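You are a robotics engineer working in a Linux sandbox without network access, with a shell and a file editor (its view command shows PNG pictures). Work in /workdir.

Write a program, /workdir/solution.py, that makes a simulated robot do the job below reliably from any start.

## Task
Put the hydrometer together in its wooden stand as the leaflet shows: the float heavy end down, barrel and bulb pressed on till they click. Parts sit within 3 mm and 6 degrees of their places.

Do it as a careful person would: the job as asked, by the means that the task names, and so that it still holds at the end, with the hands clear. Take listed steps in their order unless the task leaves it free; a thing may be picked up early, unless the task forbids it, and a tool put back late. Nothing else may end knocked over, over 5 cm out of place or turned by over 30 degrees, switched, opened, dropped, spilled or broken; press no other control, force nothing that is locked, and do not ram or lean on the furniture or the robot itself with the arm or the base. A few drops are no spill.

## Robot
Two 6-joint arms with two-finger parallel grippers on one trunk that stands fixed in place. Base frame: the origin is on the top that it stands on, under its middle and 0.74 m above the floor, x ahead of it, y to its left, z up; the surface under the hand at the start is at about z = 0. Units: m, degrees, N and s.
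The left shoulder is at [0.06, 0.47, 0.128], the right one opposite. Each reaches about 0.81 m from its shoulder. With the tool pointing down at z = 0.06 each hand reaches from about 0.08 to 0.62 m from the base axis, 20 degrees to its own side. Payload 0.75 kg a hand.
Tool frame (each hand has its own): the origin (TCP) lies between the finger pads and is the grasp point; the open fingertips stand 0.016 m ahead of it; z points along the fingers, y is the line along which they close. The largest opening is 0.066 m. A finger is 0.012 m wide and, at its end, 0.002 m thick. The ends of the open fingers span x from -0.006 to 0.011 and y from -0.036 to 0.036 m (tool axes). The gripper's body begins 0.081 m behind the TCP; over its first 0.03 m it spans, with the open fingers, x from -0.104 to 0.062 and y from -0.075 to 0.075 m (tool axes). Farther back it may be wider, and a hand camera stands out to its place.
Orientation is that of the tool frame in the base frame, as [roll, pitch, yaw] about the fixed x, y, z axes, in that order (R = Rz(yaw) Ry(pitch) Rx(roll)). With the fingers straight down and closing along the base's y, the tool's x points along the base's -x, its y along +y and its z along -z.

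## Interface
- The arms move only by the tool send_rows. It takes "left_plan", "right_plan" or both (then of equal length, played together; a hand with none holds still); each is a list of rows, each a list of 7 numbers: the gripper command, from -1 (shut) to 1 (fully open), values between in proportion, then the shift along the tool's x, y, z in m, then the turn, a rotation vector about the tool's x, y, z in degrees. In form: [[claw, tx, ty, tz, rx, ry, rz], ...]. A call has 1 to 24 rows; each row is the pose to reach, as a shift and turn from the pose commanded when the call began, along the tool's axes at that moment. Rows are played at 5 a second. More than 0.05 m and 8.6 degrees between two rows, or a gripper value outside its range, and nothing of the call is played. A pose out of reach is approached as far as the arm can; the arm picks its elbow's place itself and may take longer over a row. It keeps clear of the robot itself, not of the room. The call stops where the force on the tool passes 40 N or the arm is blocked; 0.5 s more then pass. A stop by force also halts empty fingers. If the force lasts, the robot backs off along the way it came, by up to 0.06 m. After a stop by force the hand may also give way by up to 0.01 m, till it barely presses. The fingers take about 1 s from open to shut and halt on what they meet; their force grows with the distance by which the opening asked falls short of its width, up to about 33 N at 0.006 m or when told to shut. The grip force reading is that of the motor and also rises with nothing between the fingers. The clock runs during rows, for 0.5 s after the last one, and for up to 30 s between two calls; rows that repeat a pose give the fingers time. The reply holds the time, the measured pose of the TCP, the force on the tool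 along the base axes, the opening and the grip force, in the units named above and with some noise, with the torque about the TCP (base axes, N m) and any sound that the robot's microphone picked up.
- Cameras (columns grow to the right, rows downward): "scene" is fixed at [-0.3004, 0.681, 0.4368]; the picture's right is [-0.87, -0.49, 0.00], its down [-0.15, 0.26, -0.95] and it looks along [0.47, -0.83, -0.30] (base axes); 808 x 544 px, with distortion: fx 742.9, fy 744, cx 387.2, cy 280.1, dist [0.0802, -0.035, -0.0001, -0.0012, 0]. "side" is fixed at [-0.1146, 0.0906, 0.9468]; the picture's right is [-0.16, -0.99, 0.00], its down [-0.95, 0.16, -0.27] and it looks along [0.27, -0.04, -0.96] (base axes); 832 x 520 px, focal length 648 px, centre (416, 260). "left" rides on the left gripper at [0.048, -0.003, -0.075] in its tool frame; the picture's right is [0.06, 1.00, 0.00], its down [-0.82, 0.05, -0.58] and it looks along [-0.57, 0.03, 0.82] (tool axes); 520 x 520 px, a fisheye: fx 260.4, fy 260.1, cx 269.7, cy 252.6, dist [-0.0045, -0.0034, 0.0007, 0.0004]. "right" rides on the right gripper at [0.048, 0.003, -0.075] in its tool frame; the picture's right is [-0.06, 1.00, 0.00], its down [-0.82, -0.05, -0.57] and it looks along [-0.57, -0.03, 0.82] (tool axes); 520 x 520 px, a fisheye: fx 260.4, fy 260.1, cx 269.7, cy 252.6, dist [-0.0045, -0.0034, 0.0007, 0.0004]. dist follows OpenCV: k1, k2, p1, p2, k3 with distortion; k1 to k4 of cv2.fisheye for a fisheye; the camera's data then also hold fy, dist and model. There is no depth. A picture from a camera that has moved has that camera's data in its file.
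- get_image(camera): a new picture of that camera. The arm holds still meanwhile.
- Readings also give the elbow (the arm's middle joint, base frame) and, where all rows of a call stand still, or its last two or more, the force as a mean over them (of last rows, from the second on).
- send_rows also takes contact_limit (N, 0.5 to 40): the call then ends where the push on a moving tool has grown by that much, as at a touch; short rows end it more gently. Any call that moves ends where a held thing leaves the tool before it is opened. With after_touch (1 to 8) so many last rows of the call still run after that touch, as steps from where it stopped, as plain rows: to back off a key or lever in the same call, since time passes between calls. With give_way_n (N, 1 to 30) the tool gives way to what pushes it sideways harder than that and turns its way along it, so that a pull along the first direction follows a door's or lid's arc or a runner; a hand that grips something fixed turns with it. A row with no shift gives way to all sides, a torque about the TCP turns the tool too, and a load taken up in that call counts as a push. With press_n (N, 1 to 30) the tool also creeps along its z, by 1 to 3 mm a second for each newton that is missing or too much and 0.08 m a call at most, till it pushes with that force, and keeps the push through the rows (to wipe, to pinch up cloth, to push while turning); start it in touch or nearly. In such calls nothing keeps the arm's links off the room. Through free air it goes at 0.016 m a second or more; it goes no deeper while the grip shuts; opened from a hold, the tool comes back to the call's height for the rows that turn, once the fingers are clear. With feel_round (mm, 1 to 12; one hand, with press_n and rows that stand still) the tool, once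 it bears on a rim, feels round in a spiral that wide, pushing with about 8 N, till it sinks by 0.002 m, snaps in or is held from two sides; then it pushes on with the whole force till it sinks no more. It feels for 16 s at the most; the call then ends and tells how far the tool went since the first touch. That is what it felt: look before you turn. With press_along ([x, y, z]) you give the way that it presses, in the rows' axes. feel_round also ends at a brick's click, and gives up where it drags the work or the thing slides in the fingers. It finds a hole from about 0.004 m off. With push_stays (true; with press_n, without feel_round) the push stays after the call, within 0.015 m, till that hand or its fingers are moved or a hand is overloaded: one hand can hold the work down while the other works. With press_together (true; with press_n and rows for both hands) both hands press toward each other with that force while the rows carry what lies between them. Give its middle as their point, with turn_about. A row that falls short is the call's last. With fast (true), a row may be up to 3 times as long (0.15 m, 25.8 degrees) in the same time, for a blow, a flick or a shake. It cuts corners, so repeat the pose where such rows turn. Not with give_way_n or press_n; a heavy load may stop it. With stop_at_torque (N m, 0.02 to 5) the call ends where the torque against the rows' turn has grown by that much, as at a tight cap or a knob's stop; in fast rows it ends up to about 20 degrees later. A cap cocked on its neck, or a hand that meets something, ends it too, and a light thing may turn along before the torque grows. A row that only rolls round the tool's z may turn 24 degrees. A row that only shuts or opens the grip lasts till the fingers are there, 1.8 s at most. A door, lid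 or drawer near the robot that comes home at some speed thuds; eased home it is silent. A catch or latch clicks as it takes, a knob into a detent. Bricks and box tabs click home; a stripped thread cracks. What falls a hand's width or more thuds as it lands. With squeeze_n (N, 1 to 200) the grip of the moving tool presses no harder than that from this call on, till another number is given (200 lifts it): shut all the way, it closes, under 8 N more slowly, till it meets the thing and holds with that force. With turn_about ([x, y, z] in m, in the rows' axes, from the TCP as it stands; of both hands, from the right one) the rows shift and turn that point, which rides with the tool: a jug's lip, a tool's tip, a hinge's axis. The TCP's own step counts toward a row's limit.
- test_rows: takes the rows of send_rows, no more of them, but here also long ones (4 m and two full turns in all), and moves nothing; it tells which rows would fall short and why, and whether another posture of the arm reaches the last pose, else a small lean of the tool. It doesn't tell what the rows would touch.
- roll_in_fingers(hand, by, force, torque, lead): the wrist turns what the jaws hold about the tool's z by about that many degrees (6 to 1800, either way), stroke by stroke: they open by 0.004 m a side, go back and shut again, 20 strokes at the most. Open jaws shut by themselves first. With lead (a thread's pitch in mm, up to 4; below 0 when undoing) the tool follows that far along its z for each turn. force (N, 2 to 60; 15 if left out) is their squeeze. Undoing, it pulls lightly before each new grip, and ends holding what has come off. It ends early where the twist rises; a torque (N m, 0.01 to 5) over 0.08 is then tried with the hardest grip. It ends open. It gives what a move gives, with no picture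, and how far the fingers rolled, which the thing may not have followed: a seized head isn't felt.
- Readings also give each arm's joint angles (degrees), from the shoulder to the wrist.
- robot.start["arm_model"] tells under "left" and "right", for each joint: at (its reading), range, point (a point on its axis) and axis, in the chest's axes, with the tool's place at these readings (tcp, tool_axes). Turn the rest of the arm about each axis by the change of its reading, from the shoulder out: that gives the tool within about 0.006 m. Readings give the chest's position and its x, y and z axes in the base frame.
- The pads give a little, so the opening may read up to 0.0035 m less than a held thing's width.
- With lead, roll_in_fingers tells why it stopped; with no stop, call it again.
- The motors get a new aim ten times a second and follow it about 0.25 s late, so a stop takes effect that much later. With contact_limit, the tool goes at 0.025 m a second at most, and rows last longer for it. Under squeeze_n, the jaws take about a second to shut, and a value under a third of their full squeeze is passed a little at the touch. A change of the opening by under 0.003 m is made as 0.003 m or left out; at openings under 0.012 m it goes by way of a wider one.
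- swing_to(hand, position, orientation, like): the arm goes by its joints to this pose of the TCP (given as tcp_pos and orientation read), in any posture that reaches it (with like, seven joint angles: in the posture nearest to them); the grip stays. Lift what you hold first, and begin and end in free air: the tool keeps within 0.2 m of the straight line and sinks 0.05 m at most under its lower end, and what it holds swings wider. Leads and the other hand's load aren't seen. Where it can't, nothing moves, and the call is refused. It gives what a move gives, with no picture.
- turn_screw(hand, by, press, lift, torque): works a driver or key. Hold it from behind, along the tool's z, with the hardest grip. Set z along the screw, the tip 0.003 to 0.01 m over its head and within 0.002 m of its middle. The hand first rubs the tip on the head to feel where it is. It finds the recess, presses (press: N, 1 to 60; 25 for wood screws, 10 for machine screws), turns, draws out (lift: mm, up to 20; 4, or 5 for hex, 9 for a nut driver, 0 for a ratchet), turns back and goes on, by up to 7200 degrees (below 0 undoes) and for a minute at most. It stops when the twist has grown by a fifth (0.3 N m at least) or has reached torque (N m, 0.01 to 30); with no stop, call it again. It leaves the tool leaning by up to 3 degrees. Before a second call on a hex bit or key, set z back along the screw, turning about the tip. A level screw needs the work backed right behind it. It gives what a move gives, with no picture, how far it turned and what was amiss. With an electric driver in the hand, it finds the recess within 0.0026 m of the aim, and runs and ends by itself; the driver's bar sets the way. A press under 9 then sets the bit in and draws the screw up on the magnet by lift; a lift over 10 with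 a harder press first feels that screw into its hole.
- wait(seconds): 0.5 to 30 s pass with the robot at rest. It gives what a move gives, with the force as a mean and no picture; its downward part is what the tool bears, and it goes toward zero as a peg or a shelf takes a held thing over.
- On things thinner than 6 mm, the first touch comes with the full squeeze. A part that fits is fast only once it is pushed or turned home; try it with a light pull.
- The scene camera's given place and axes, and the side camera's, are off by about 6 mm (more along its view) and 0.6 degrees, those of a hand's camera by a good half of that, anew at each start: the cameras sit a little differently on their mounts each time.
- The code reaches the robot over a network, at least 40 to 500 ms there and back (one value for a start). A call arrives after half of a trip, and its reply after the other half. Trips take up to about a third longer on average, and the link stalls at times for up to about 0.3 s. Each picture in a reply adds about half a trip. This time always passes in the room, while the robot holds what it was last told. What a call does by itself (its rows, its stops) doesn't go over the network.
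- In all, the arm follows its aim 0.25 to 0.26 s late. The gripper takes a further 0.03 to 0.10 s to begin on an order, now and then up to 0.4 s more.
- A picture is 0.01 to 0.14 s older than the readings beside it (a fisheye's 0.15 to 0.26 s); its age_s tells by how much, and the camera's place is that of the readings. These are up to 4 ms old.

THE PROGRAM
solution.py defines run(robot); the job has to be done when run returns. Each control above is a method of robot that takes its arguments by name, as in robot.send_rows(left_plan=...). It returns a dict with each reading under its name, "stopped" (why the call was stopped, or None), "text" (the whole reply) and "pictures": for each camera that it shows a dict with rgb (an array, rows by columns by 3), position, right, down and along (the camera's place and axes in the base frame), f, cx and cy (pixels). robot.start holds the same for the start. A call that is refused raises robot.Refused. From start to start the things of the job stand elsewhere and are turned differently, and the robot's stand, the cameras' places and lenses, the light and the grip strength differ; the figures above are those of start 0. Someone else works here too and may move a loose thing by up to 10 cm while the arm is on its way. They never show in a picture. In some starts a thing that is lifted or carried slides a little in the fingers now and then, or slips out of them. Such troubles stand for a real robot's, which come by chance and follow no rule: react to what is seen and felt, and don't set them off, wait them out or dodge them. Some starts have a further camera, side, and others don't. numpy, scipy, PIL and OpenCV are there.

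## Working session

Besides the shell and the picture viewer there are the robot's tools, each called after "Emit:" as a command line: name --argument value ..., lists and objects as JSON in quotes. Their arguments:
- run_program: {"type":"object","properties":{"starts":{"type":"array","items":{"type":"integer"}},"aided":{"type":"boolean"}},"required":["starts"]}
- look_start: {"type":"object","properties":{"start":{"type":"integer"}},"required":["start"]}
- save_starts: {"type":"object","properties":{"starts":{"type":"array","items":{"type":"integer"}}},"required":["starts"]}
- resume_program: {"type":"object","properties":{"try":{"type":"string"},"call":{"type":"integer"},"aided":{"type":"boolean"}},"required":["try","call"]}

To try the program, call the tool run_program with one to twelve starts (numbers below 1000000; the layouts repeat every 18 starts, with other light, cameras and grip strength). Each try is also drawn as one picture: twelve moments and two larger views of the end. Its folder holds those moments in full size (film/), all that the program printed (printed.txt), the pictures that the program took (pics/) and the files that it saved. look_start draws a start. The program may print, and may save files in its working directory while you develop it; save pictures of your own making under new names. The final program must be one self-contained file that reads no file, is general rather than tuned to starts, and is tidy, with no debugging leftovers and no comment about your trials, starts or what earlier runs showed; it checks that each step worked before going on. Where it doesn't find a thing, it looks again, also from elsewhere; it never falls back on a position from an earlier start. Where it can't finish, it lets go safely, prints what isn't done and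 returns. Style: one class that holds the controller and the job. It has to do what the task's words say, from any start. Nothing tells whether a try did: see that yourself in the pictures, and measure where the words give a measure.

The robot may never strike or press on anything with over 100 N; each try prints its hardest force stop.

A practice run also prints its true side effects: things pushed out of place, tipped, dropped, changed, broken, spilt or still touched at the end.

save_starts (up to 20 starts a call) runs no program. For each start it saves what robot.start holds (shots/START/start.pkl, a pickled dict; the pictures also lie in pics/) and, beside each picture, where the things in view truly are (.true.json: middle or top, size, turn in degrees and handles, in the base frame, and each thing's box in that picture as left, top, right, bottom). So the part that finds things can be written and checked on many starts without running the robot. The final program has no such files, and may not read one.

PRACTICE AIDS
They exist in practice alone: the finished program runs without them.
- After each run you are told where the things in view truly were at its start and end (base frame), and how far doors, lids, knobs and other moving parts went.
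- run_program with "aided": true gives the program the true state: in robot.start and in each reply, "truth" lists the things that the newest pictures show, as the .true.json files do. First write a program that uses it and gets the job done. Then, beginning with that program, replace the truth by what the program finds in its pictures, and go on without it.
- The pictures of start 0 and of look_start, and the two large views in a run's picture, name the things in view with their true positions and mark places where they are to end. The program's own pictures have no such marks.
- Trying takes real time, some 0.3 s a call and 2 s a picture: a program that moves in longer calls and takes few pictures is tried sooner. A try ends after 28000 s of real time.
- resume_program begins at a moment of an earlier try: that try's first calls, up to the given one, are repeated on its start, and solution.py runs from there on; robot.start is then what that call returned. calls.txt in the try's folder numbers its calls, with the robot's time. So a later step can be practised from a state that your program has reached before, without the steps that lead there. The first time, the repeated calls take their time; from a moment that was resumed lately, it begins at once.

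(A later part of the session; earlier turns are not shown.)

```bash
cd /workdir; cat src/a_geometry.py src/b_shapes.py
```

```text
"""Assembles the hydrometer in its stand: nozzle, barrel, collar, float, bulb.

The hand cameras are the only source of places. Outlines of simple models are fitted to each picture, and one
Kalman filter holds the poses of all things together with the errors of the arms and of the camera mounts.
Lengths are in metres and angles in radians, except in the shape tables, which are in millimetres.
"""
from types import SimpleNamespace as Record

import cv2
import numpy as np
from scipy.spatial.transform import Rotation

MM, DEG = 1e-3, np.pi / 180
X, Y, Z = 0, 1, 2


# ---------------------------------------------------------------- rigid frames (all take stacks of frames)

def frame(rotation, place=(0, 0, 0)):
    rotation, place = np.asarray(rotation), np.asarray(place)
    result = np.zeros(np.broadcast_shapes(rotation.shape[:-2], place.shape[:-1]) + (4, 4))
    result[..., :3, :3], result[..., :3, 3], result[..., 3, 3] = rotation, place, 1
    return result


def shift(x, y, z):
    return frame(np.eye(3), np.stack(np.broadcast_arrays(x, y, z), -1))


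def turn(axis, angle):
    result = np.tile(np.eye(4), np.shape(angle) + (1, 1))
    i, j = (axis + 1) % 3, (axis + 2) % 3
    result[..., i, i] = result[..., j, j] = np.cos(angle)
    result[..., j, i], result[..., i, j] = np.sin(angle), -np.sin(angle)
    return result


def twist(step):
    """The frame reached by a shift and a rotation vector."""
    step = np.array(step, float)
    rotation = Rotation.from_rotvec(step[..., 3:].reshape(-1, 3)).as_matrix()
    return frame(rotation.reshape(step.shape[:-1] + (3, 3)), step[..., :3])


def untwist(pose):
    rotation = Rotation.from_matrix(pose[..., :3, :3].reshape(-1, 3, 3)).as_rotvec()
    return np.concatenate([pose[..., :3, 3], rotation.reshape(pose.shape[:-2] + (3,))], -1)


def inverse(pose):
    back = pose[..., :3, :3].swapaxes(-1, -2)
    return frame(back, -(back @ pose[..., :3, 3:])[..., 0])


def apply(pose, points):
    return points @ pose[..., :3, :3].swapaxes(-1, -2) + pose[..., None, :3, 3]


def length(vectors):
    return np.sqrt((vectors * vectors).sum(-1))


def unit(vectors):
    return vectors / (length(vectors)[..., None] + 1e-12)


def swung(pose, direction):
    """A frame's axes after the least turn that lays its z axis along a direction."""
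    return Rotation.align_vectors([direction], [pose[:3, Z]])[0].as_matrix() @ pose[:3, :3]


def spread(*sizes):
    """Six sizes of a small motion, from three in millimetres and three in degrees."""
    return np.array(sizes) * [MM, MM, MM, DEG, DEG, DEG]


def pointing(azimuth, lean):
    """Tool axes with the fingers leaning from straight down toward an azimuth, the camera on the low side."""
    return turn(Z, azimuth) @ turn(Y, np.pi - lean)


# ---------------------------------------------------------------- the arms

SIDE = {'left': 1, 'right': -1}
UPPER_ARM, ELBOW_OFFSET, FOREARM, HAND = .3, .05955, .3, .1998
OPENING, PAD_GIVE = .066, .06 * MM
STIFFNESS = np.array([130, 220, 260, 55, 150, 30])
FRICTION = np.array([.15, .6, .4, .25, .25, .15]) * DEG
OFFSET, PLAY, BASE, LINKS, MOUNT = slice(0, 6), slice(6, 12), slice(12, 18), slice(18, 21), slice(21, 27)
ARM_DOUBT = np.r_[np.array([1, 1, 1, 2, 2.5, 3.5]) * DEG, np.array([.08, .08, .1, .15, .15, .15]) * DEG,
                  spread(5, 4, 4, .4, .4, 0), np.ones(3) * MM, spread(3.5, 3.5, 3.5, .25, .25, .25)]
NO_ERROR = np.zeros(len(ARM_DOUBT))


def joint_frames(hand, angles, error=NO_ERROR):
    """Frames of the waist, shoulder, elbow, forearm roll, wrist pitch and tool."""
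    q = np.moveaxis(angles + error[..., OFFSET] + error[..., PLAY], -1, 0)
    upper, fore, last = np.moveaxis(error[..., LINKS], -1, 0)
    waist = shift(.06, .47 * SIDE[hand], .128) @ twist(error[..., BASE]) @ turn(Z, q[0])
    shoulder = waist @ turn(Y, q[1])
    elbow = shoulder @ shift(ELBOW_OFFSET, 0, UPPER_ARM + upper) @ turn(Y, q[2])
    roll = elbow @ shift(0, 0, FOREARM + fore) @ turn(Z, q[3])
    pitch = roll @ turn(Y, q[4])
    return waist, shoulder, elbow, roll, pitch, pitch @ turn(Z, q[5]) @ shift(0, 0, HAND + last)


def tool_frame(hand, angles, error=NO_ERROR):
    return joint_frames(hand, angles, error)[-1]


def jacobian(hand, angles):
    """Motion of the tool, in base axes, for a turn of each joint."""
    frames = joint_frames(hand, angles)
    axes = np.array([pose[:3, axis] for pose, axis in zip(frames, (Z, Y, Y, Z, Y, Z))])
    levers = frames[-1][:3, 3] - np.array([pose[:3, 3] for pose in frames])
    return np.c_[np.cross(axes, levers), axes].T


def ideal_angles(hand, tool):
    wrist = tool[..., :3, 3] - HAND * tool[..., :3, Z] - [.06, .47 * SIDE[hand], .128]
    upper, crook = np.hypot(UPPER_ARM, ELBOW_OFFSET), np.arctan2(ELBOW_OFFSET, UPPER_ARM)
    bend = np.arccos(np.clip((length(wrist) ** 2 - upper ** 2 - FOREARM ** 2) / (2 * upper * FOREARM), -1, 1))
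    waist = np.arctan2(wrist[..., Y], wrist[..., X])
    shoulder = (np.arctan2(length(wrist[..., :2]), wrist[..., Z]) - crook
                - np.arctan2(FOREARM * np.sin(bend), upper + FOREARM * np.cos(bend)))
    rest = turn(Y, -shoulder - bend - crook) @ turn(Z, -waist) @ tool
    return np.stack([waist, shoulder, bend + crook, np.arctan2(rest[..., 1, 2], rest[..., 0, 2]),
                     np.arccos(np.clip(rest[..., 2, 2], -1, 1)), np.arctan2(rest[..., 2, 1], -rest[..., 2, 0])], -1)


def joint_room(hand, angles):
    """How far the joint nearest to the end of its useful range is from it."""
    q = angles * [-SIDE[hand], 1, 1, 1, 1, 1]
    low, high = np.array([[-25, -60, 22, -150, 15, -170], [75.5, 68, 165, 150, 123, 170]]) * DEG
    return np.minimum(q - low, high - q).min(-1)


def camera_mount(hand):
    side = SIDE[hand]
    return camera_frame(dict(right=[.0598 * side, .9982, 0], down=[-.8165, .049 * side, -.5752],
                             along=[-.5742, .0343 * side, .818], position=[.048, -.003 * side, -.075]))


def along(start, end, count):
    return np.linspace(start, end, count) * MM


def finger_balls(opening):
    """Balls (x, y, z, radius) on the skin of both fingers, in tool axes."""
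    cuts = np.array([[-1.5, 8.5, 2, 16.5], [-4.5, 10, 5.5, 8], [-7.5, 11.5, 9, 0], [-12, 14, 14, -12],
                     [-16, 17, 20, -25], [-22, 30, 30, -40], [-28, 38, 42, -55], [-32, 40, 44, -70]]) * MM
    return np.array([(x, side * (opening / 2 + y), z, 1.5 * MM) for low, high, thick, z in cuts
                     for x in (low, (low + high) / 2, high) for y in (0, thick) for side in (-1, 1)])


HAND_BALLS = np.concatenate([
    along((-22, -68, -94, 20), (-22, 68, -94, 20), 7), along((15, -68, -94, 20), (15, 68, -94, 20), 7),
    along((50, 0, -80, 22), (45, 0, -105, 22), 2), along((0, 0, -130, 48), (0, 0, -215, 48), 4),
    along((-55, 0, -140, 35), (-100, 0, -125, 40), 3)])
FOREARM_BALLS = np.r_[along((0, 0, 40, 45), (0, 0, 290, 38), 7), along((0, -35, -10, 45), (0, 35, -10, 45), 2)]
UPPER_ARM_BALLS = along((0, 0, 150, 35), (0, 0, 300, 40), 3)
FINGER_OUTLINE = np.array([[16.62, 19.6, -25], [7.91, 2.12, 17.27], [8.33, .17, 16.36], [-1.46, .01, 16.05],
                           [-21.12, 5.41, -39]]) * MM


# ---------------------------------------------------------------- shapes of the things

OTHER, TABLE, WOOD, WHITE, DARK, RED, YELLOW, BLUE, GLASS, GREEN, OCHRE, PLAIN = range(12)
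AROUND = np.arange(36) * 10 * DEG


def circle(radius, x=0):
    return np.c_[np.cos(AROUND) * radius + x, np.sin(AROUND) * radius]


def polygon(corners, x=0):
    corners = np.array(corners, float)
    steps = np.arange(0, 1, len(corners) / len(AROUND))[:len(AROUND) // len(corners), None]
    return np.concatenate([a + (b - a) * steps for a, b in zip(corners, np.roll(corners, -1, 0))]) + [x, 0]


def loft(*rings):
    """A closed surface through rings (outline, height, paint up to the next ring): up the outside, then inward."""
    points, paints = [], []
    for (outline, height, paint), (next_outline, next_height, _) in zip(rings, rings[1:]):
        a, b = np.c_[outline, np.full(len(AROUND), height)], np.c_[next_outline, np.full(len(AROUND), next_height)]
        count = int(length(b - a).min() // 16) + 1
        points += list(np.linspace(a, b, count + 1)[:-1])
        paints += [paint] * count
    return Record(points=np.array(points + [b]) * MM, paints=np.array(paints))


def lathe(*profile, x=0):
    return loft(*[(circle(radius, x), height, paint) for radius, height, paint in profile])


def block(width, depth, low, high, paint, x=0, hole=0):
    """Only the top has a dependable colour; the sides may be lit or in shade."""
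    edge = polygon(np.array([(1, -1), (1, 1), (-1, 1), (-1, -1)]) * (width / 2, depth / 2), x)
    rings = [(edge, low, PLAIN), (edge, high, paint), (np.roll(circle(hole, x), 4, 0), high, PLAIN)]
    return loft(*rings, *[(circle(0, x), high - .01, PLAIN)] * bool(hole))


def box(width, depth, low, high, x=0, y=0):
    return Record(pose=shift(x * MM, y * MM, (low + high) / 2 * MM), round=False,
                  half=np.array([width, depth, high - low]) / 2 * MM)


def drum(radius, low, high, x=0, y=0):
    return Record(pose=shift(x * MM, y * MM, (low + high) / 2 * MM), round=True,
                  half=np.array([radius, (high - low) / 2]) * MM)


def placed(pose, solids):
    return [Record(pose=pose @ solid.pose, round=solid.round, half=solid.half) for solid in solids]


def distance(solids, points):
    """Signed distance of points from the nearest of the solids."""
    nearest = np.full(points.shape[:-1], np.inf, np.float32)
    for solid in solids:
        back = inverse(solid.pose).astype(np.float32)
        x, y, z = np.abs(back[:3, :3] @ points.reshape(-1, 3).T.astype(np.float32) + back[:3, 3:])
        beyond = np.array([np.hypot(x, y), z] if solid.round else [x, y, z]) - solid.half[:, None].astype(np.float32)
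        away = np.sqrt((np.maximum(beyond, 0) ** 2).sum(0)) + np.minimum(beyond.max(0), 0)
        nearest = np.minimum(nearest, away.reshape(nearest.shape))
    return nearest


def squashed(shape, direction, factor):
    """A soft thing as it looks between the fingers."""
    meshes = [Record(points=mesh.points + (factor - 1) * (mesh.points @ direction)[..., None] * direction,
                     paints=mesh.paints) for mesh in shape.meshes]
    return Record(**{**vars(shape), 'meshes': meshes})


HEXAGON = polygon(circle(23.1)[::6])
LINES = [ring for z in (81, 91, 101) for ring in ((13.4, z - .6, BLUE), (13.4, z + .6, GLASS))]
BALL = [(25 * np.cos(a), 45 + 27 * np.sin(a), RED) for a in np.arange(-20, 91, 10) * DEG]
STEM = (7, 50, PLAIN), (2.9, 56.5, GREEN), (2.9, 69.3, PLAIN), (2.9, 82.3, RED), (2.9, 95, PLAIN), (0, 95, PLAIN)
WHOLE_FLOAT = lathe((0, 0, PLAIN), (6.8, 4, DARK), (7, 15, PLAIN), *STEM)
SHEET_SLOPE = 54 * DEG
SHEET = block(420, 325, -2, 0, WHITE)
SHEET_POSE = turn(X, SHEET_SLOPE) @ shift(0, .1625, 0)
ON_SHEET = apply(turn(X, SHEET_SLOPE), np.array([(x, y, 0) for x in along(-198, 198, 8) for y in along(12, 150, 3)]))
OFF_SHEET = np.r_[along((-198, -12, 0), (198, -12, 0), 8), along((225, 0, 0), (225, 60, 0), 3),
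                  along((-225, 0, 0), (-225, 60, 0), 3)]
MODELS = {
    'stand': Record(paint=WOOD, meshes=[block(120, 70, 0, 8, WOOD), block(60, 60, 8, 45, WOOD, hole=5.85)],
                    solids=[box(120, 70, 0, 8), box(60, 60, 0, 45)]),
    'short rack': Record(paint=WHITE, meshes=[block(170, 80, 0, 8, WHITE)],
                         solids=[box(170, 80, 0, 8), box(40, 40, 0, 46, 45), box(40, 40, 0, 46, -45)]),
    'long rack': Record(paint=WHITE, meshes=[block(240, 80, 0, 8, WHITE)],
                        solids=[box(240, 80, 0, 8), box(40, 40, 0, 41, 85), box(40, 40, 0, 41, -85)]),
    'leaflet': Record(paint=WHITE, solids=placed(SHEET_POSE, [box(460, 345, -40, 10)]) + [box(450, 90, 0, 170, y=165)],
                      meshes=[Record(points=apply(SHEET_POSE, SHEET.points), paints=SHEET.paints)]),
    'nozzle': Record(paint=DARK, solids=[drum(5.5, 0, 35), drum(16, 35, 47), drum(10, 47, 59)], meshes=[lathe(
        (0, 0, DARK), (2.5, 0, DARK), (5.45, 14.5, DARK), (5.45, 35, DARK), (16, 35, DARK), (16, 47, DARK),
        (10, 47, DARK), (10, 56.3, DARK), (8, 59, DARK), (0, 59, DARK))]),
    'barrel': Record(paint=BLUE, solids=[drum(13.5, 0, 135)], meshes=[lathe(
        (0, 0, GLASS), (13.3, 0, GLASS), *LINES, (13.5, 108.7, BLUE), (13.5, 113.5, GLASS), (13.3, 116, GLASS),
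        (11.3, 120.5, GLASS), (11.3, 135, GLASS), (0, 135, GLASS))]),
    'collar': Record(paint=YELLOW, solids=[drum(21, 0, 14)], meshes=[loft(
        (circle(14.2), 0, YELLOW), (HEXAGON, 0, OCHRE), (HEXAGON, 14, YELLOW), (circle(14.2), 14, OCHRE),
        (circle(14.2), 0, OCHRE))]),
    'float': Record(paint=RED, solids=[drum(7, 0, 54), drum(3, 54, 95)],
                    meshes=[lathe((0, 0, PLAIN), (7, 4, PLAIN), *STEM)]),
    'bulb': Record(paint=RED, solids=[drum(15.5, 0, 25), drum(23, 25, 70)], meshes=[lathe(
        (0, 0, RED), (15.4, 0, RED), (15.5, 16, RED), (16.5, 20, RED), (19.5, 25, RED), (22.3, 31, RED), *BALL)]),
}
for number, shape in enumerate(MODELS.values()):
    shape.label = 16 * (number + 1)
FIXTURES = ('stand', 'long rack', 'short rack')
PARTS = ('nozzle', 'barrel', 'collar', 'float', 'bulb')
MAST = ([drum(50, 0, 55), drum(45, 0, 105), box(240, 300, 540, 800, -130)]
        + placed(shift(0, 0, .09) @ turn(Y, -14 * DEG), [drum(26, 0, 560)]))
ARM_FEET = [solid for y in (470, -470) for solid in (drum(112, 0, 25, 60, y), drum(62, 0, 170, 60, y),
                                                     box(130, 100, 0, 70, -75, y))]
ROOM = [box(3000, 3000, -200, 0), box(3000, 200, 0, 2000, y=700), box(3000, 200, 0, 2000, y=-700),
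        box(200, 3000, 0, 2000, x=740), box(200, 3000, 0, 2000, x=-420)]
HEADROOM = box(3000, 3000, 0, 150)
WORKPLACE = np.array([[-.08, -.46], [.46, .46]])


# ---------------------------------------------------------------- how each thing may be found lying about

def rest(tilt=0, height=0, turns=1, period=360, wobble=0, spin=0):
    """An attitude on a level surface, and the headings at which to try it."""
    pose = shift(0, 0, height * MM) @ turn(Y, tilt * DEG) @ turn(Z, spin * DEG)
    return Record(poses=turn(Z, np.arange(turns) * period / turns * DEG) @ pose, wobble=wobble)


def sign(mark, area, *rests):
    """The middle and the area (mm, square mm) of the patch of paint that gives a thing away."""
    return Record(mark=np.array([mark]) * MM, area=area * MM ** 2, rests=rests)


SIGNS = {
    'stand': sign((0, 0, 22), 9000, rest(turns=6, period=180)),
    'short rack': sign((0, 0, 12), 14000, rest(turns=6, period=180)),
    'long rack': sign((0, 0, 10), 19000, rest(turns=6, period=180)),
    'nozzle': sign((0, 0, 40), 900, rest(wobble=1), rest(69, 2.3, 10, wobble=8), rest(95, 20, 10, wobble=10)),
    'barrel': sign((0, 0, 110), 130, rest(wobble=1.5), rest(90, 13.4, 12, wobble=1.5)),
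    'collar': sign((0, 0, 7), 1000, rest(0, 0, 2, 60, 1), rest(17, 6.5, 6, wobble=7), rest(17, 6.5, 6, wobble=7, spin=30)),
    'float': sign((0, 0, 89), 40, rest(wobble=2), rest(90, 7, 12, wobble=3)),
    'bulb': sign((0, 0, 40), 2500, rest(78, 15.5, 10, wobble=3), rest(wobble=1)),
}


# ---------------------------------------------------------------- how each part is taken and where it goes

def step(host, entry, release, seat, width, grips, lift, lean, squeeze):
    """Heights on the host at which the part's foot enters, is let go or pressed, and sits, and how it is gripped."""
    grips = [Record(height=height * MM, pad=shift(2.5 * MM, 0, depth * MM)) for height, depth in grips]
    return Record(host=host, entry=entry * MM, release=release * MM, seat=seat * MM, width=width * MM, grips=grips,
                  lift=lift * MM, lean=lean * DEG, squeeze=squeeze)


STEPS = {
    'nozzle': step('stand', 45, 13, 10, 32, [(43, 10)], 30, 25, 8),
    'barrel': step('nozzle', 59, 57, 47, 22.6, [(129, 11)], 55, 20, 200),
    'collar': step('barrel', 135, 62, 0, 42, [(9, 11), (11, 11)], 30, 30, 3),
    'float': step('barrel', 135, 59, 12, 6, [(88, 10)], 45, 25, 15),
    'bulb': step('barrel', 135, 130, 120, 50, [(46, 8), (46, 12)], 35, 45, 200),
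}
SOFT, SNAPPING = ('nozzle', 'collar', 'bulb'), ('barrel', 'bulb')
RACKS = {'barrel': 'short rack', 'float': 'long rack'}
SLIDE, WOBBLE = spread(5, .5, 5, 1, 10, 1), spread(.4, .4, .3, 1.5, 1.5, 0)
PECKS = np.array([(0, 0), (0, 0), (1, 0), (-1, 0), (0, 0), (0, .7), (0, -.7), (1.8, 0), (-1.8, 0), (0, 0)]) * MM
AWKWARD, UPRIGHT = 7, 1.5 * MM
```

```bash
cd /workdir; cat src/e_job.py src/f_run.py
```

```text
    # ------------------------------------------------------------ finding things

    def survey(self):
        views = []
        for hand, side in SIDE.items():
            for x, y, azimuth in ((.19, .25, -90), (.19, .04, -90), (.2, .15, 0)):
                self.view_spot([hand], (x, y * side, 0), .27, 0, azimuth * side * DEG)
                views.append(self.look(hand, [name for name in SIGNS if name not in RACKS]))
        self.locate_leaflet(views)
        for name in ('stand', *PARTS):
            if name not in self.things:
                self.find(name)

    def forget(self, name):
        if name in self.things:
            self.last_seen[name] = self.pose(name)[:3, 3] * (1, 1, 0)
            del self.things[name]

    def find(self, name):
        """Looks for a thing where it is likeliest to be, and then all over the workplace."""
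        self.forget(name)
        likely = [self.last_seen[name]] if name in self.last_seen else []
        if RACKS.get(name) in self.things:
            likely.append(self.pose(RACKS[name])[:3, 3] + (0, 0, .08))
        grid = np.array([(x, y, 0) for x in (.04, .19, .34) for y in np.linspace(-.34, .34, 5)])
        grid = grid[np.argsort(length(grid - (likely or grid)[0]))]
        for count, spot in enumerate([*likely, *likely, *likely, *grid, *grid]):
            azimuth = (180 + 70 * (0, 1, -1)[count % 3]) * DEG
            hand = self.view_spot(SIDE, spot, .16 if name in RACKS else .2, 30 * DEG, azimuth)
            if self.look(hand, [name]).seen[name]:
                return
        raise Trouble('the %s is nowhere to be seen' % name)

    # ------------------------------------------------------------ choosing a grip

    def seated(self, name, height):
        """The frame on the axis of a part's host at some height."""
        return self.pose(STEPS[name].host) @ shift(0, 0, height)

    @staticmethod
    def tightness(gaps, rooms):
        return np.where(gaps > 0, 0, np.inf) + 3 * (np.exp(-np.abs(gaps) / (5 * MM)) + np.exp(-np.abs(rooms) / (2 * DEG)))

    def way_costs(self, hand, ways, *surroundings, **options):
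        """How awkward it is to pass through each of some sequences of tool poses (the first axis runs along them)."""
        gaps, rooms = np.full(ways.shape[1:-2], np.inf), np.full(ways.shape[1:-2], np.inf)
        for tools in ways:
            left = gaps > 0
            angles, gap = self.room_at(hand, tools[left], *surroundings, **options)
            gaps[left], rooms[left] = np.minimum(gaps[left], gap), np.minimum(rooms[left], joint_room(hand, angles))
        return self.tightness(gaps, rooms)

    def place_options(self, hand, name, grips, opening):
        """For each grip (the tool in the part's axes), the best turn about the host's axis, and what that costs."""
        task, turns = STEPS[name], turn(Z, np.arange(0, 360, 10) * DEG)
        heights = task.seat if name in SNAPPING else task.release, task.entry + 25 * MM
        ways = np.array([self.seated(name, height) @ turns @ grips[:, None] for height in heights])
        costs = self.way_costs(hand, ways, opening, self.obstacles(hand, (name,)), finger_solids=ROOM)
        forearm = joint_frames(hand, ideal_angles(hand, ways[0]))[3]
        levers = np.cross(ways[0, ..., :3, 3] - forearm[..., :3, 3], (0, 0, 1))
        costs += np.abs((levers * forearm[..., :3, Z]).sum(-1)) * (12 if name in SNAPPING else 3)
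        return turns[costs.argmin(1)], costs.min(1)

    def spins(self, name, pose):
        """Turns about a part's axis at which the fingers may close on it."""
        return turn(Z, np.arctan2(pose[Z, Y], pose[Z, X]) + np.arange(0, 360, 6) * DEG)

    def choose_grip(self, name, pose, direct=True):
        """The hand and grip that best suit where the part lies and, if direct, also where it has to go."""
        task, choice = STEPS[name], Record(cost=np.inf)
        leans = (np.arange(0, 105, 5) if direct else np.arange(-150, 151, 10)) * DEG
        for hand in SIDE:
            solids = self.obstacles(hand, (name,))
            for rank, spot in enumerate(task.grips):
                for narrow, opening in enumerate(np.minimum(task.width + np.array([20, 10]) * MM, OPENING)):
                    grips = shift(0, 0, spot.height) @ pointing(0, leans) @ inverse(spot.pad)
                    costs = np.abs(leans - task.lean) * (2 if direct else .3) + .5 * rank + narrow
                    if direct:
                        costs += self.place_options(hand, name, grips, opening)[1]
                    hopeful = costs < choice.cost
                    grips, costs = self.spins(name, pose) @ grips[hopeful, None], costs[hopeful, None]
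                    tools = pose @ grips
                    ways = np.array([tools, tools @ shift(0, 0, -.02), tools @ shift(0, 0, -.05),
                                     shift(0, 0, task.lift) @ tools])
                    costs = costs + 5 * tools[..., Z, Y] ** 2 + self.way_costs(
                        hand, ways, opening, solids + placed(pose, MODELS[name].solids), finger_solids=solids)
                    if costs.size and costs.min() < choice.cost:
                        best = np.unravel_index(costs.argmin(), costs.shape)
                        choice = Record(cost=costs[best], hand=hand, grip=grips[best], height=spot.height, opening=opening)
        return choice

    # ------------------------------------------------------------ taking and leaving a part

    def hover(self, name):
        """Brings an open hand before a part and makes sure that the part is still as it was. Returns the grip."""
        for _ in range(6):
            if name not in self.things:
                self.find(name)
            thing, pose = self.things[name], self.pose(name)
            choice = self.choose_grip(name, pose)
            if choice.cost > AWKWARD:
                choice = min(choice, self.choose_grip(name, pose, False), key=lambda one: one.cost + 4 * (one is not choice))
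            if choice.cost == np.inf:
                self.forget(name)
                continue
            self.engage(choice.hand)
            self.set_opening(choice.hand, choice.opening)
            self.travel(choice.hand, self.angles_for(choice.hand, pose @ choice.grip @ shift(0, 0, -.05)))
            if not self.look(choice.hand, [name]).seen[name]:
                self.forget(name)
            elif self.things[name] is thing and np.abs(untwist(inverse(pose) @ self.pose(name))[3:]).max() < 8 * DEG:
                return choice
        raise Trouble('the %s cannot be gripped where it is' % name)

    def approach(self, hand, name, goal):
        """Takes the open fingers round a part, to a pose that each new look at the part may correct."""
        self.glide(hand, goal() @ shift(0, 0, -.02))
        if self.look(hand).seen[name] is False:
            raise Trouble('the %s has moved' % name)
        for _ in range(4):
            miss = (goal() - self.pose(hand))[:3, 3]
            if length(miss) < MM:
                break
            self.nudge(hand, miss if length(miss) < 6 * MM else miss * .8)
        if self.look(hand).seen[name] is False:
            raise Trouble('the %s has moved' % name)

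    def grasp(self, name, squeeze):
        choice = self.hover(name)
        hand, arm = choice.hand, self.arms[choice.hand]
        self.approach(hand, name, lambda: self.pose(name) @ choice.grip)
        arm.wide = choice.opening
        self.set_opening(hand, 0, squeeze_n=squeeze)
        if not .55 * STEPS[name].width < arm.opening < STEPS[name].width + 6 * MM:
            raise Trouble('the fingers did not close on the %s' % name)
        arm.shut, arm.grip_height = arm.opening, choice.height
        self.square_up(hand, name, spread(1.5, .5, 1.5, .7, 3, .7))
        return hand

    def square_up(self, hand, name, doubt):
        """The flat pads centre what they hold and lay its axis in their own plane."""
        height = self.arms[hand].grip_height
        held = inverse(self.pose(hand)) @ self.pose(name) @ shift(0, 0, height)
        held = frame(swung(held, held[:3, Z] * (1, 0, 1)), held[:3, 3] * (1, 0, 1))
        self.assume(name, held @ shift(0, 0, -height), doubt, hand)

    def check_hold(self, hand, name):
        """Measures anew how a part sits in the fingers, and how its host stands."""
        if self.arms[hand].opening < .6 * self.arms[hand].shut:
            raise Trouble('the %s has slipped out' % name)
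        if self.look(hand).seen[name] is False:
            raise Trouble('the %s is not seen in the fingers' % name)

    def pick(self, name):
        hand = self.grasp(name, STEPS[name].squeeze)
        self.glide(hand, shift(0, 0, STEPS[name].lift) @ self.pose(hand), .005)
        self.loosen(name, spread(.5, .5, .5, 1, 2, 1))
        self.check_hold(hand, name)
        return hand

    def let_go(self, hand):
        """Opens the fingers and draws them back. What they held is taken to stay about where it was."""
        name = self.held(hand)
        if name:
            self.assume(name, self.pose(name), spread(3, 3, 3, 4, 4, 4))
        self.set_opening(hand, self.arms[hand].wide)
        self.glide(hand, self.pose(hand) @ shift(0, 0, -.06))

    def set_down(self, hand, name):
        """Lays the held part on a free spot, so that it can be taken with a better grip."""
        grip, solids = inverse(self.things[name].pose), self.obstacles(hand)
        spots = np.array([(x, y * SIDE[hand], 0) for x in np.arange(.1, .33, .03) for y in np.arange(0, .33, .03)])
        spots = spots[np.argsort(-distance(solids[1:], spots + (0, 0, 5 * MM)))[:24]]
        rests = np.array([rest.poses[0] for rest in SIGNS[name].rests if rest.wobble < 5 or name == 'nozzle'])
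        rests = (rests[:, None] @ turn(Z, np.arange(0, 360, 5) * DEG)).reshape(-1, 4, 4)
        rests = rests[np.abs((rests @ grip)[:, Z, Y]) < .35]
        rests = rests[np.argsort((rests @ grip)[:, Z, Z])[:6]]
        middle = np.array([[0, 0, SIGNS[name].mark[0, Z] / (2 if name in RACKS else 1)]])
        rests = shift(*(apply(rests, middle)[:, 0] * (-1, -1, 0)).T) @ rests
        poses = shift(*spots.T)[:, None, None] @ turn(Z, np.arange(0, 360, 20) * DEG)[:, None] @ rests
        poses = poses.reshape(-1, 4, 4)
        ways = np.array([poses @ grip, shift(0, 0, .04) @ poses @ grip, poses @ grip @ shift(0, 0, -.06)])
        costs = self.way_costs(hand, ways, self.arms[hand].wide, solids) + self.random.random(len(poses))
        best = Record(cost=np.inf)
        for index in np.argsort(costs)[:min(20, np.isfinite(costs).sum())]:
            cost = costs[index] + min(self.choose_grip(name, poses[index]).cost, 20)
            if cost < best.cost:
                best = Record(cost=cost, pose=poses[index])
            if cost < 3.5:
                break
        if best.cost == np.inf:
            raise Trouble('there is no place to put the %s down' % name)
        self.travel(hand, self.angles_for(hand, shift(0, 0, .04) @ best.pose @ grip))
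        self.look(hand)
        self.glide(hand, shift(0, 0, 10 * MM) @ best.pose @ inverse(self.things[name].pose))
        self.lower(hand, name, best.pose, -2 * MM)
        self.let_go(hand)
        self.look(hand, [name])

    # ------------------------------------------------------------ putting a part in its place

    def aligned(self, name, seat):
        """The tool's pose that has the held part's axis on that of a frame, with its foot at the origin."""
        return frame(swung(self.pose(name), seat[:3, Z]), seat[:3, 3]) @ inverse(self.things[name].pose)

    def foot(self, name, axis):
        return (inverse(axis) @ self.pose(name))[:3, 3]

    def lower(self, hand, name, axis, end, stride=2 * MM):
        """Lowers the held part step by step, steering its foot along a frame's z axis. False if it meets something."""
        arm, foot = self.arms[hand], self.foot(name, axis)
        behind, free = 0, np.inf
        while foot[Z] > end:
            drop = min(stride, max(foot[Z] - end, 2 * MM))
            self.nudge(hand, axis[:3, :3] @ np.r_[-foot[:2], -drop])
            before, foot = foot, self.foot(name, axis)
            behind = max(0, behind + drop - before[Z] + foot[Z])
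            if before[Z] - foot[Z] > .7 * drop:
                behind, free = behind / 2, arm.force[Z]
            if behind > 9 * MM or behind > 3.5 * MM and arm.force[Z] > free + 3.5:
                return False
        return True

    def shaken(self):
        """A touch may have tilted what already stands in the stand."""
        for name, thing in self.things.items():
            if thing.carrier in MODELS:
                self.loosen(name, WOBBLE * (.3 if name == 'nozzle' else 1))

    def enter(self, hand, name):
        """Brings the held part's foot into its host. After each touch on the rim it lifts, looks and aims anew."""
        task = STEPS[name]
        for offset in PECKS:
            self.glide(hand, self.aligned(name, self.seated(name, task.entry + 14 * MM)))
            for end in (task.entry + 5 * MM, max(task.release, task.entry - 5 * MM)):
                self.check_hold(hand, name)
                outward = unit((inverse(self.seated(name, 0)) @ self.camera(hand))[:2, 3])
                axis = self.seated(name, 0) @ turn(Z, np.arctan2(outward[Y], outward[X])) @ shift(*offset, 0)
                if not self.lower(hand, name, axis, end):
                    break
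            else:
                return
            self.shaken()
        raise Trouble('the %s does not go in' % name)

    def plumb(self, hand, name):
        """Lowers a part as far as the fingers can follow it, until it hangs right over the place that it will sink to."""
        task = STEPS[name]
        self.lower(hand, name, self.seated(name, 0), task.release + 14 * MM, 5 * MM)
        for patience in np.linspace(.6, 1.2, 5):
            self.check_hold(hand, name)
            axis = shift(*self.seated(name, task.seat)[:3, 3] - (0, 0, task.seat))
            self.lower(hand, name, axis, task.release + MM)
            if length(self.foot(name, axis)[:2]) < patience * MM:
                return
            self.glide(hand, self.aligned(name, axis @ shift(0, 0, task.release + 10 * MM)))
        self.lower(hand, name, axis, task.release + MM)

    def press(self, hand, name):
        """Pushes harder and harder until the joint clicks, each joint aimed so that the push stays straight."""
        arm, seat = self.arms[hand], self.seated(name, STEPS[name].seat)
        goal = self.angles_for(hand, self.aligned(name, shift(*self.pose('stand')[:2, 3], seat[Z, 3])))
        eased = goal + arm.sag
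        for force in range(-3, 31, 3):
            aim = eased - jacobian(hand, goal)[Z] * force / STIFFNESS
            pushed = self.play(hand, np.linspace(arm.aim, aim, 4)[[1, 2, 3, 3]])
            if 'snap' in self.heard or not pushed or self.foot(name, seat)[Z] < -4 * MM or arm.force[Z] > 33:
                break
        self.play(hand, np.linspace(arm.aim, arm.angles + arm.sag, 3)[[1, 2, 2]])
        return 'snap' in self.heard

    def insert(self, hand, name):
        task, grip = STEPS[name], inverse(self.things[name].pose)
        spins, costs = self.place_options(hand, name, grip[None], self.arms[hand].wide)
        if costs[0] == np.inf:
            return self.set_down(hand, name)
        self.travel(hand, self.angles_for(hand, self.seated(name, task.entry + 25 * MM) @ spins[0] @ grip))
        self.check_hold(hand, name)
        self.heard = ''
        self.enter(hand, name)
        if name == 'float':
            self.plumb(hand, name)
        elif name not in SNAPPING:
            self.lower(hand, name, self.seated(name, 0), task.release, 5 * MM)
        elif not self.press(hand, name):
            raise Trouble('the %s did not click' % name)
        self.let_go(hand)
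        self.shaken()
        self.confirm(hand, name)

    def confirm(self, hand, name):
        """Checks, from elsewhere too if need be, that a part sits in its place. If not, it counts as loose again."""
        task, left = STEPS[name], self.things[name].pose
        seat = self.seated(name, task.seat)
        spin = np.arctan2(*(inverse(seat) @ left)[[Y, X], X])
        self.assume(name, shift(0, 0, task.seat) @ turn(Z, spin), spread(1, 1, 1, 1.5, 1.5, 20), task.host)
        for azimuth in (None, 150 * DEG, 210 * DEG, 180 * DEG):
            if azimuth:
                hand = self.view_spot(SIDE, apply(seat, SIGNS[name].mark)[0], .13, 50 * DEG, azimuth)
            if self.look(hand).seen[name] and abs(self.foot(name, self.seated(name, task.seat))[Z]) < 3 * MM:
                self.done.append(name)
                return
        self.assume(name, left, spread(2, 2, 15, 3, 3, 10))
        raise Trouble('the %s is not seen in its place' % name)

    def leaning(self):
        """How far the bulb's middle is from the stand's axis, as seen from two sides."""
        self.shaken()
        for azimuth in (135 * DEG, 225 * DEG):
            seen = self.look(self.view_spot(SIDE, self.pose('stand')[:3, 3] + (0, 0, .14), .16, 30 * DEG, azimuth)).seen
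            if False in (seen['barrel'], seen['bulb']):
                raise Trouble('the hydrometer does not look whole')
        return (apply(self.pose('bulb'), SIGNS['bulb'].mark)[0] - self.pose('stand')[:3, 3]) * (1, 1, 0)

    def straighten(self):
        """The snapped joints keep any slight tilt. A light pinch across the lean sets the bulb over the stand."""
        spot = STEPS['bulb'].grips[0]
        for _ in range(6):
            miss = self.leaning()
            if length(miss) < UPRIGHT:
                return
            middle = (self.pose('bulb') @ shift(0, 0, spot.height))[:3, 3] - miss * min(1, 4 * MM / length(miss))
            azimuths, leans = (values.ravel() * DEG for values in np.meshgrid((90, 270), np.arange(0, 50, 10)))
            grips = pointing(np.arctan2(miss[Y], miss[X]) + azimuths, leans) @ inverse(spot.pad)
            ways = np.array([shift(*middle) @ grips @ shift(0, 0, -back) for back in (0, .06)])
            costs = {hand: self.way_costs(hand, ways, OPENING, self.obstacles(hand, ('bulb',))) + np.abs(leans - 20 * DEG)
                     for hand in SIDE}
            hand = min(SIDE, key=lambda one: costs[one].min())
            if costs[hand].min() == np.inf:
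                break
            offset = shift(*-self.pose('bulb')[:3, 3]) @ ways[0, costs[hand].argmin()]
            self.engage(hand)
            self.travel(hand, self.angles_for(hand, ways[1, costs[hand].argmin()]))
            self.approach(hand, 'bulb', lambda: shift(*self.pose('bulb')[:3, 3]) @ offset)
            self.set_opening(hand, 0, squeeze_n=4)
            self.arms[hand].wide = OPENING
            self.let_go(hand)
        raise Trouble('the hydrometer leans in its stand')

    # ------------------------------------------------------------ the job

    def recover(self):
        """After trouble: frees the hands from wherever they are. A part that is still held is kept."""
        for hand, arm in self.arms.items():
            name = self.held(hand)
            if name:
                self.set_opening(hand, 0)
                if arm.opening < .6 * arm.shut:
                    self.forget(name)
                    self.set_opening(hand, arm.wide)
                else:
                    foot = self.foot(name, self.seated(name, STEPS[name].entry))
                    rise = max(-foot[Z] if length(foot[:2]) < 15 * MM else 0, 0) + 20 * MM
                    self.glide(hand, shift(0, 0, rise) @ self.pose(hand), .005)
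            elif self.pose(hand)[Z, 3] < .27:
                self.let_go(hand)
        self.shaken()

    def mount(self, name):
        troubled = False
        for _ in range(10):
            try:
                if troubled:
                    troubled = False
                    self.recover()
                holder = self.things[name].carrier if name in self.things else None
                self.insert(holder or self.pick(name), name)
                if name in self.done:
                    return
            except (Trouble, self.robot.Refused) as trouble:
                print('Trying again:', trouble)
                troubled = True
        raise Trouble('the %s could not be put in' % name)

    def work(self):
        try:
            self.wake()
            self.survey()
            for name in PARTS:
                self.mount(name)
            self.straighten()
        except (Trouble, self.robot.Refused) as trouble:
            print('Giving up:', trouble)
        for hand in SIDE:
            self.travel(hand, self.parking(hand))
        missing = [name for name in PARTS if name not in self.done]
        print('Not in place: ' + ', '.join(missing) if missing else 'The hydrometer is assembled.')


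def run(robot):
    Assembler(robot).work()
```

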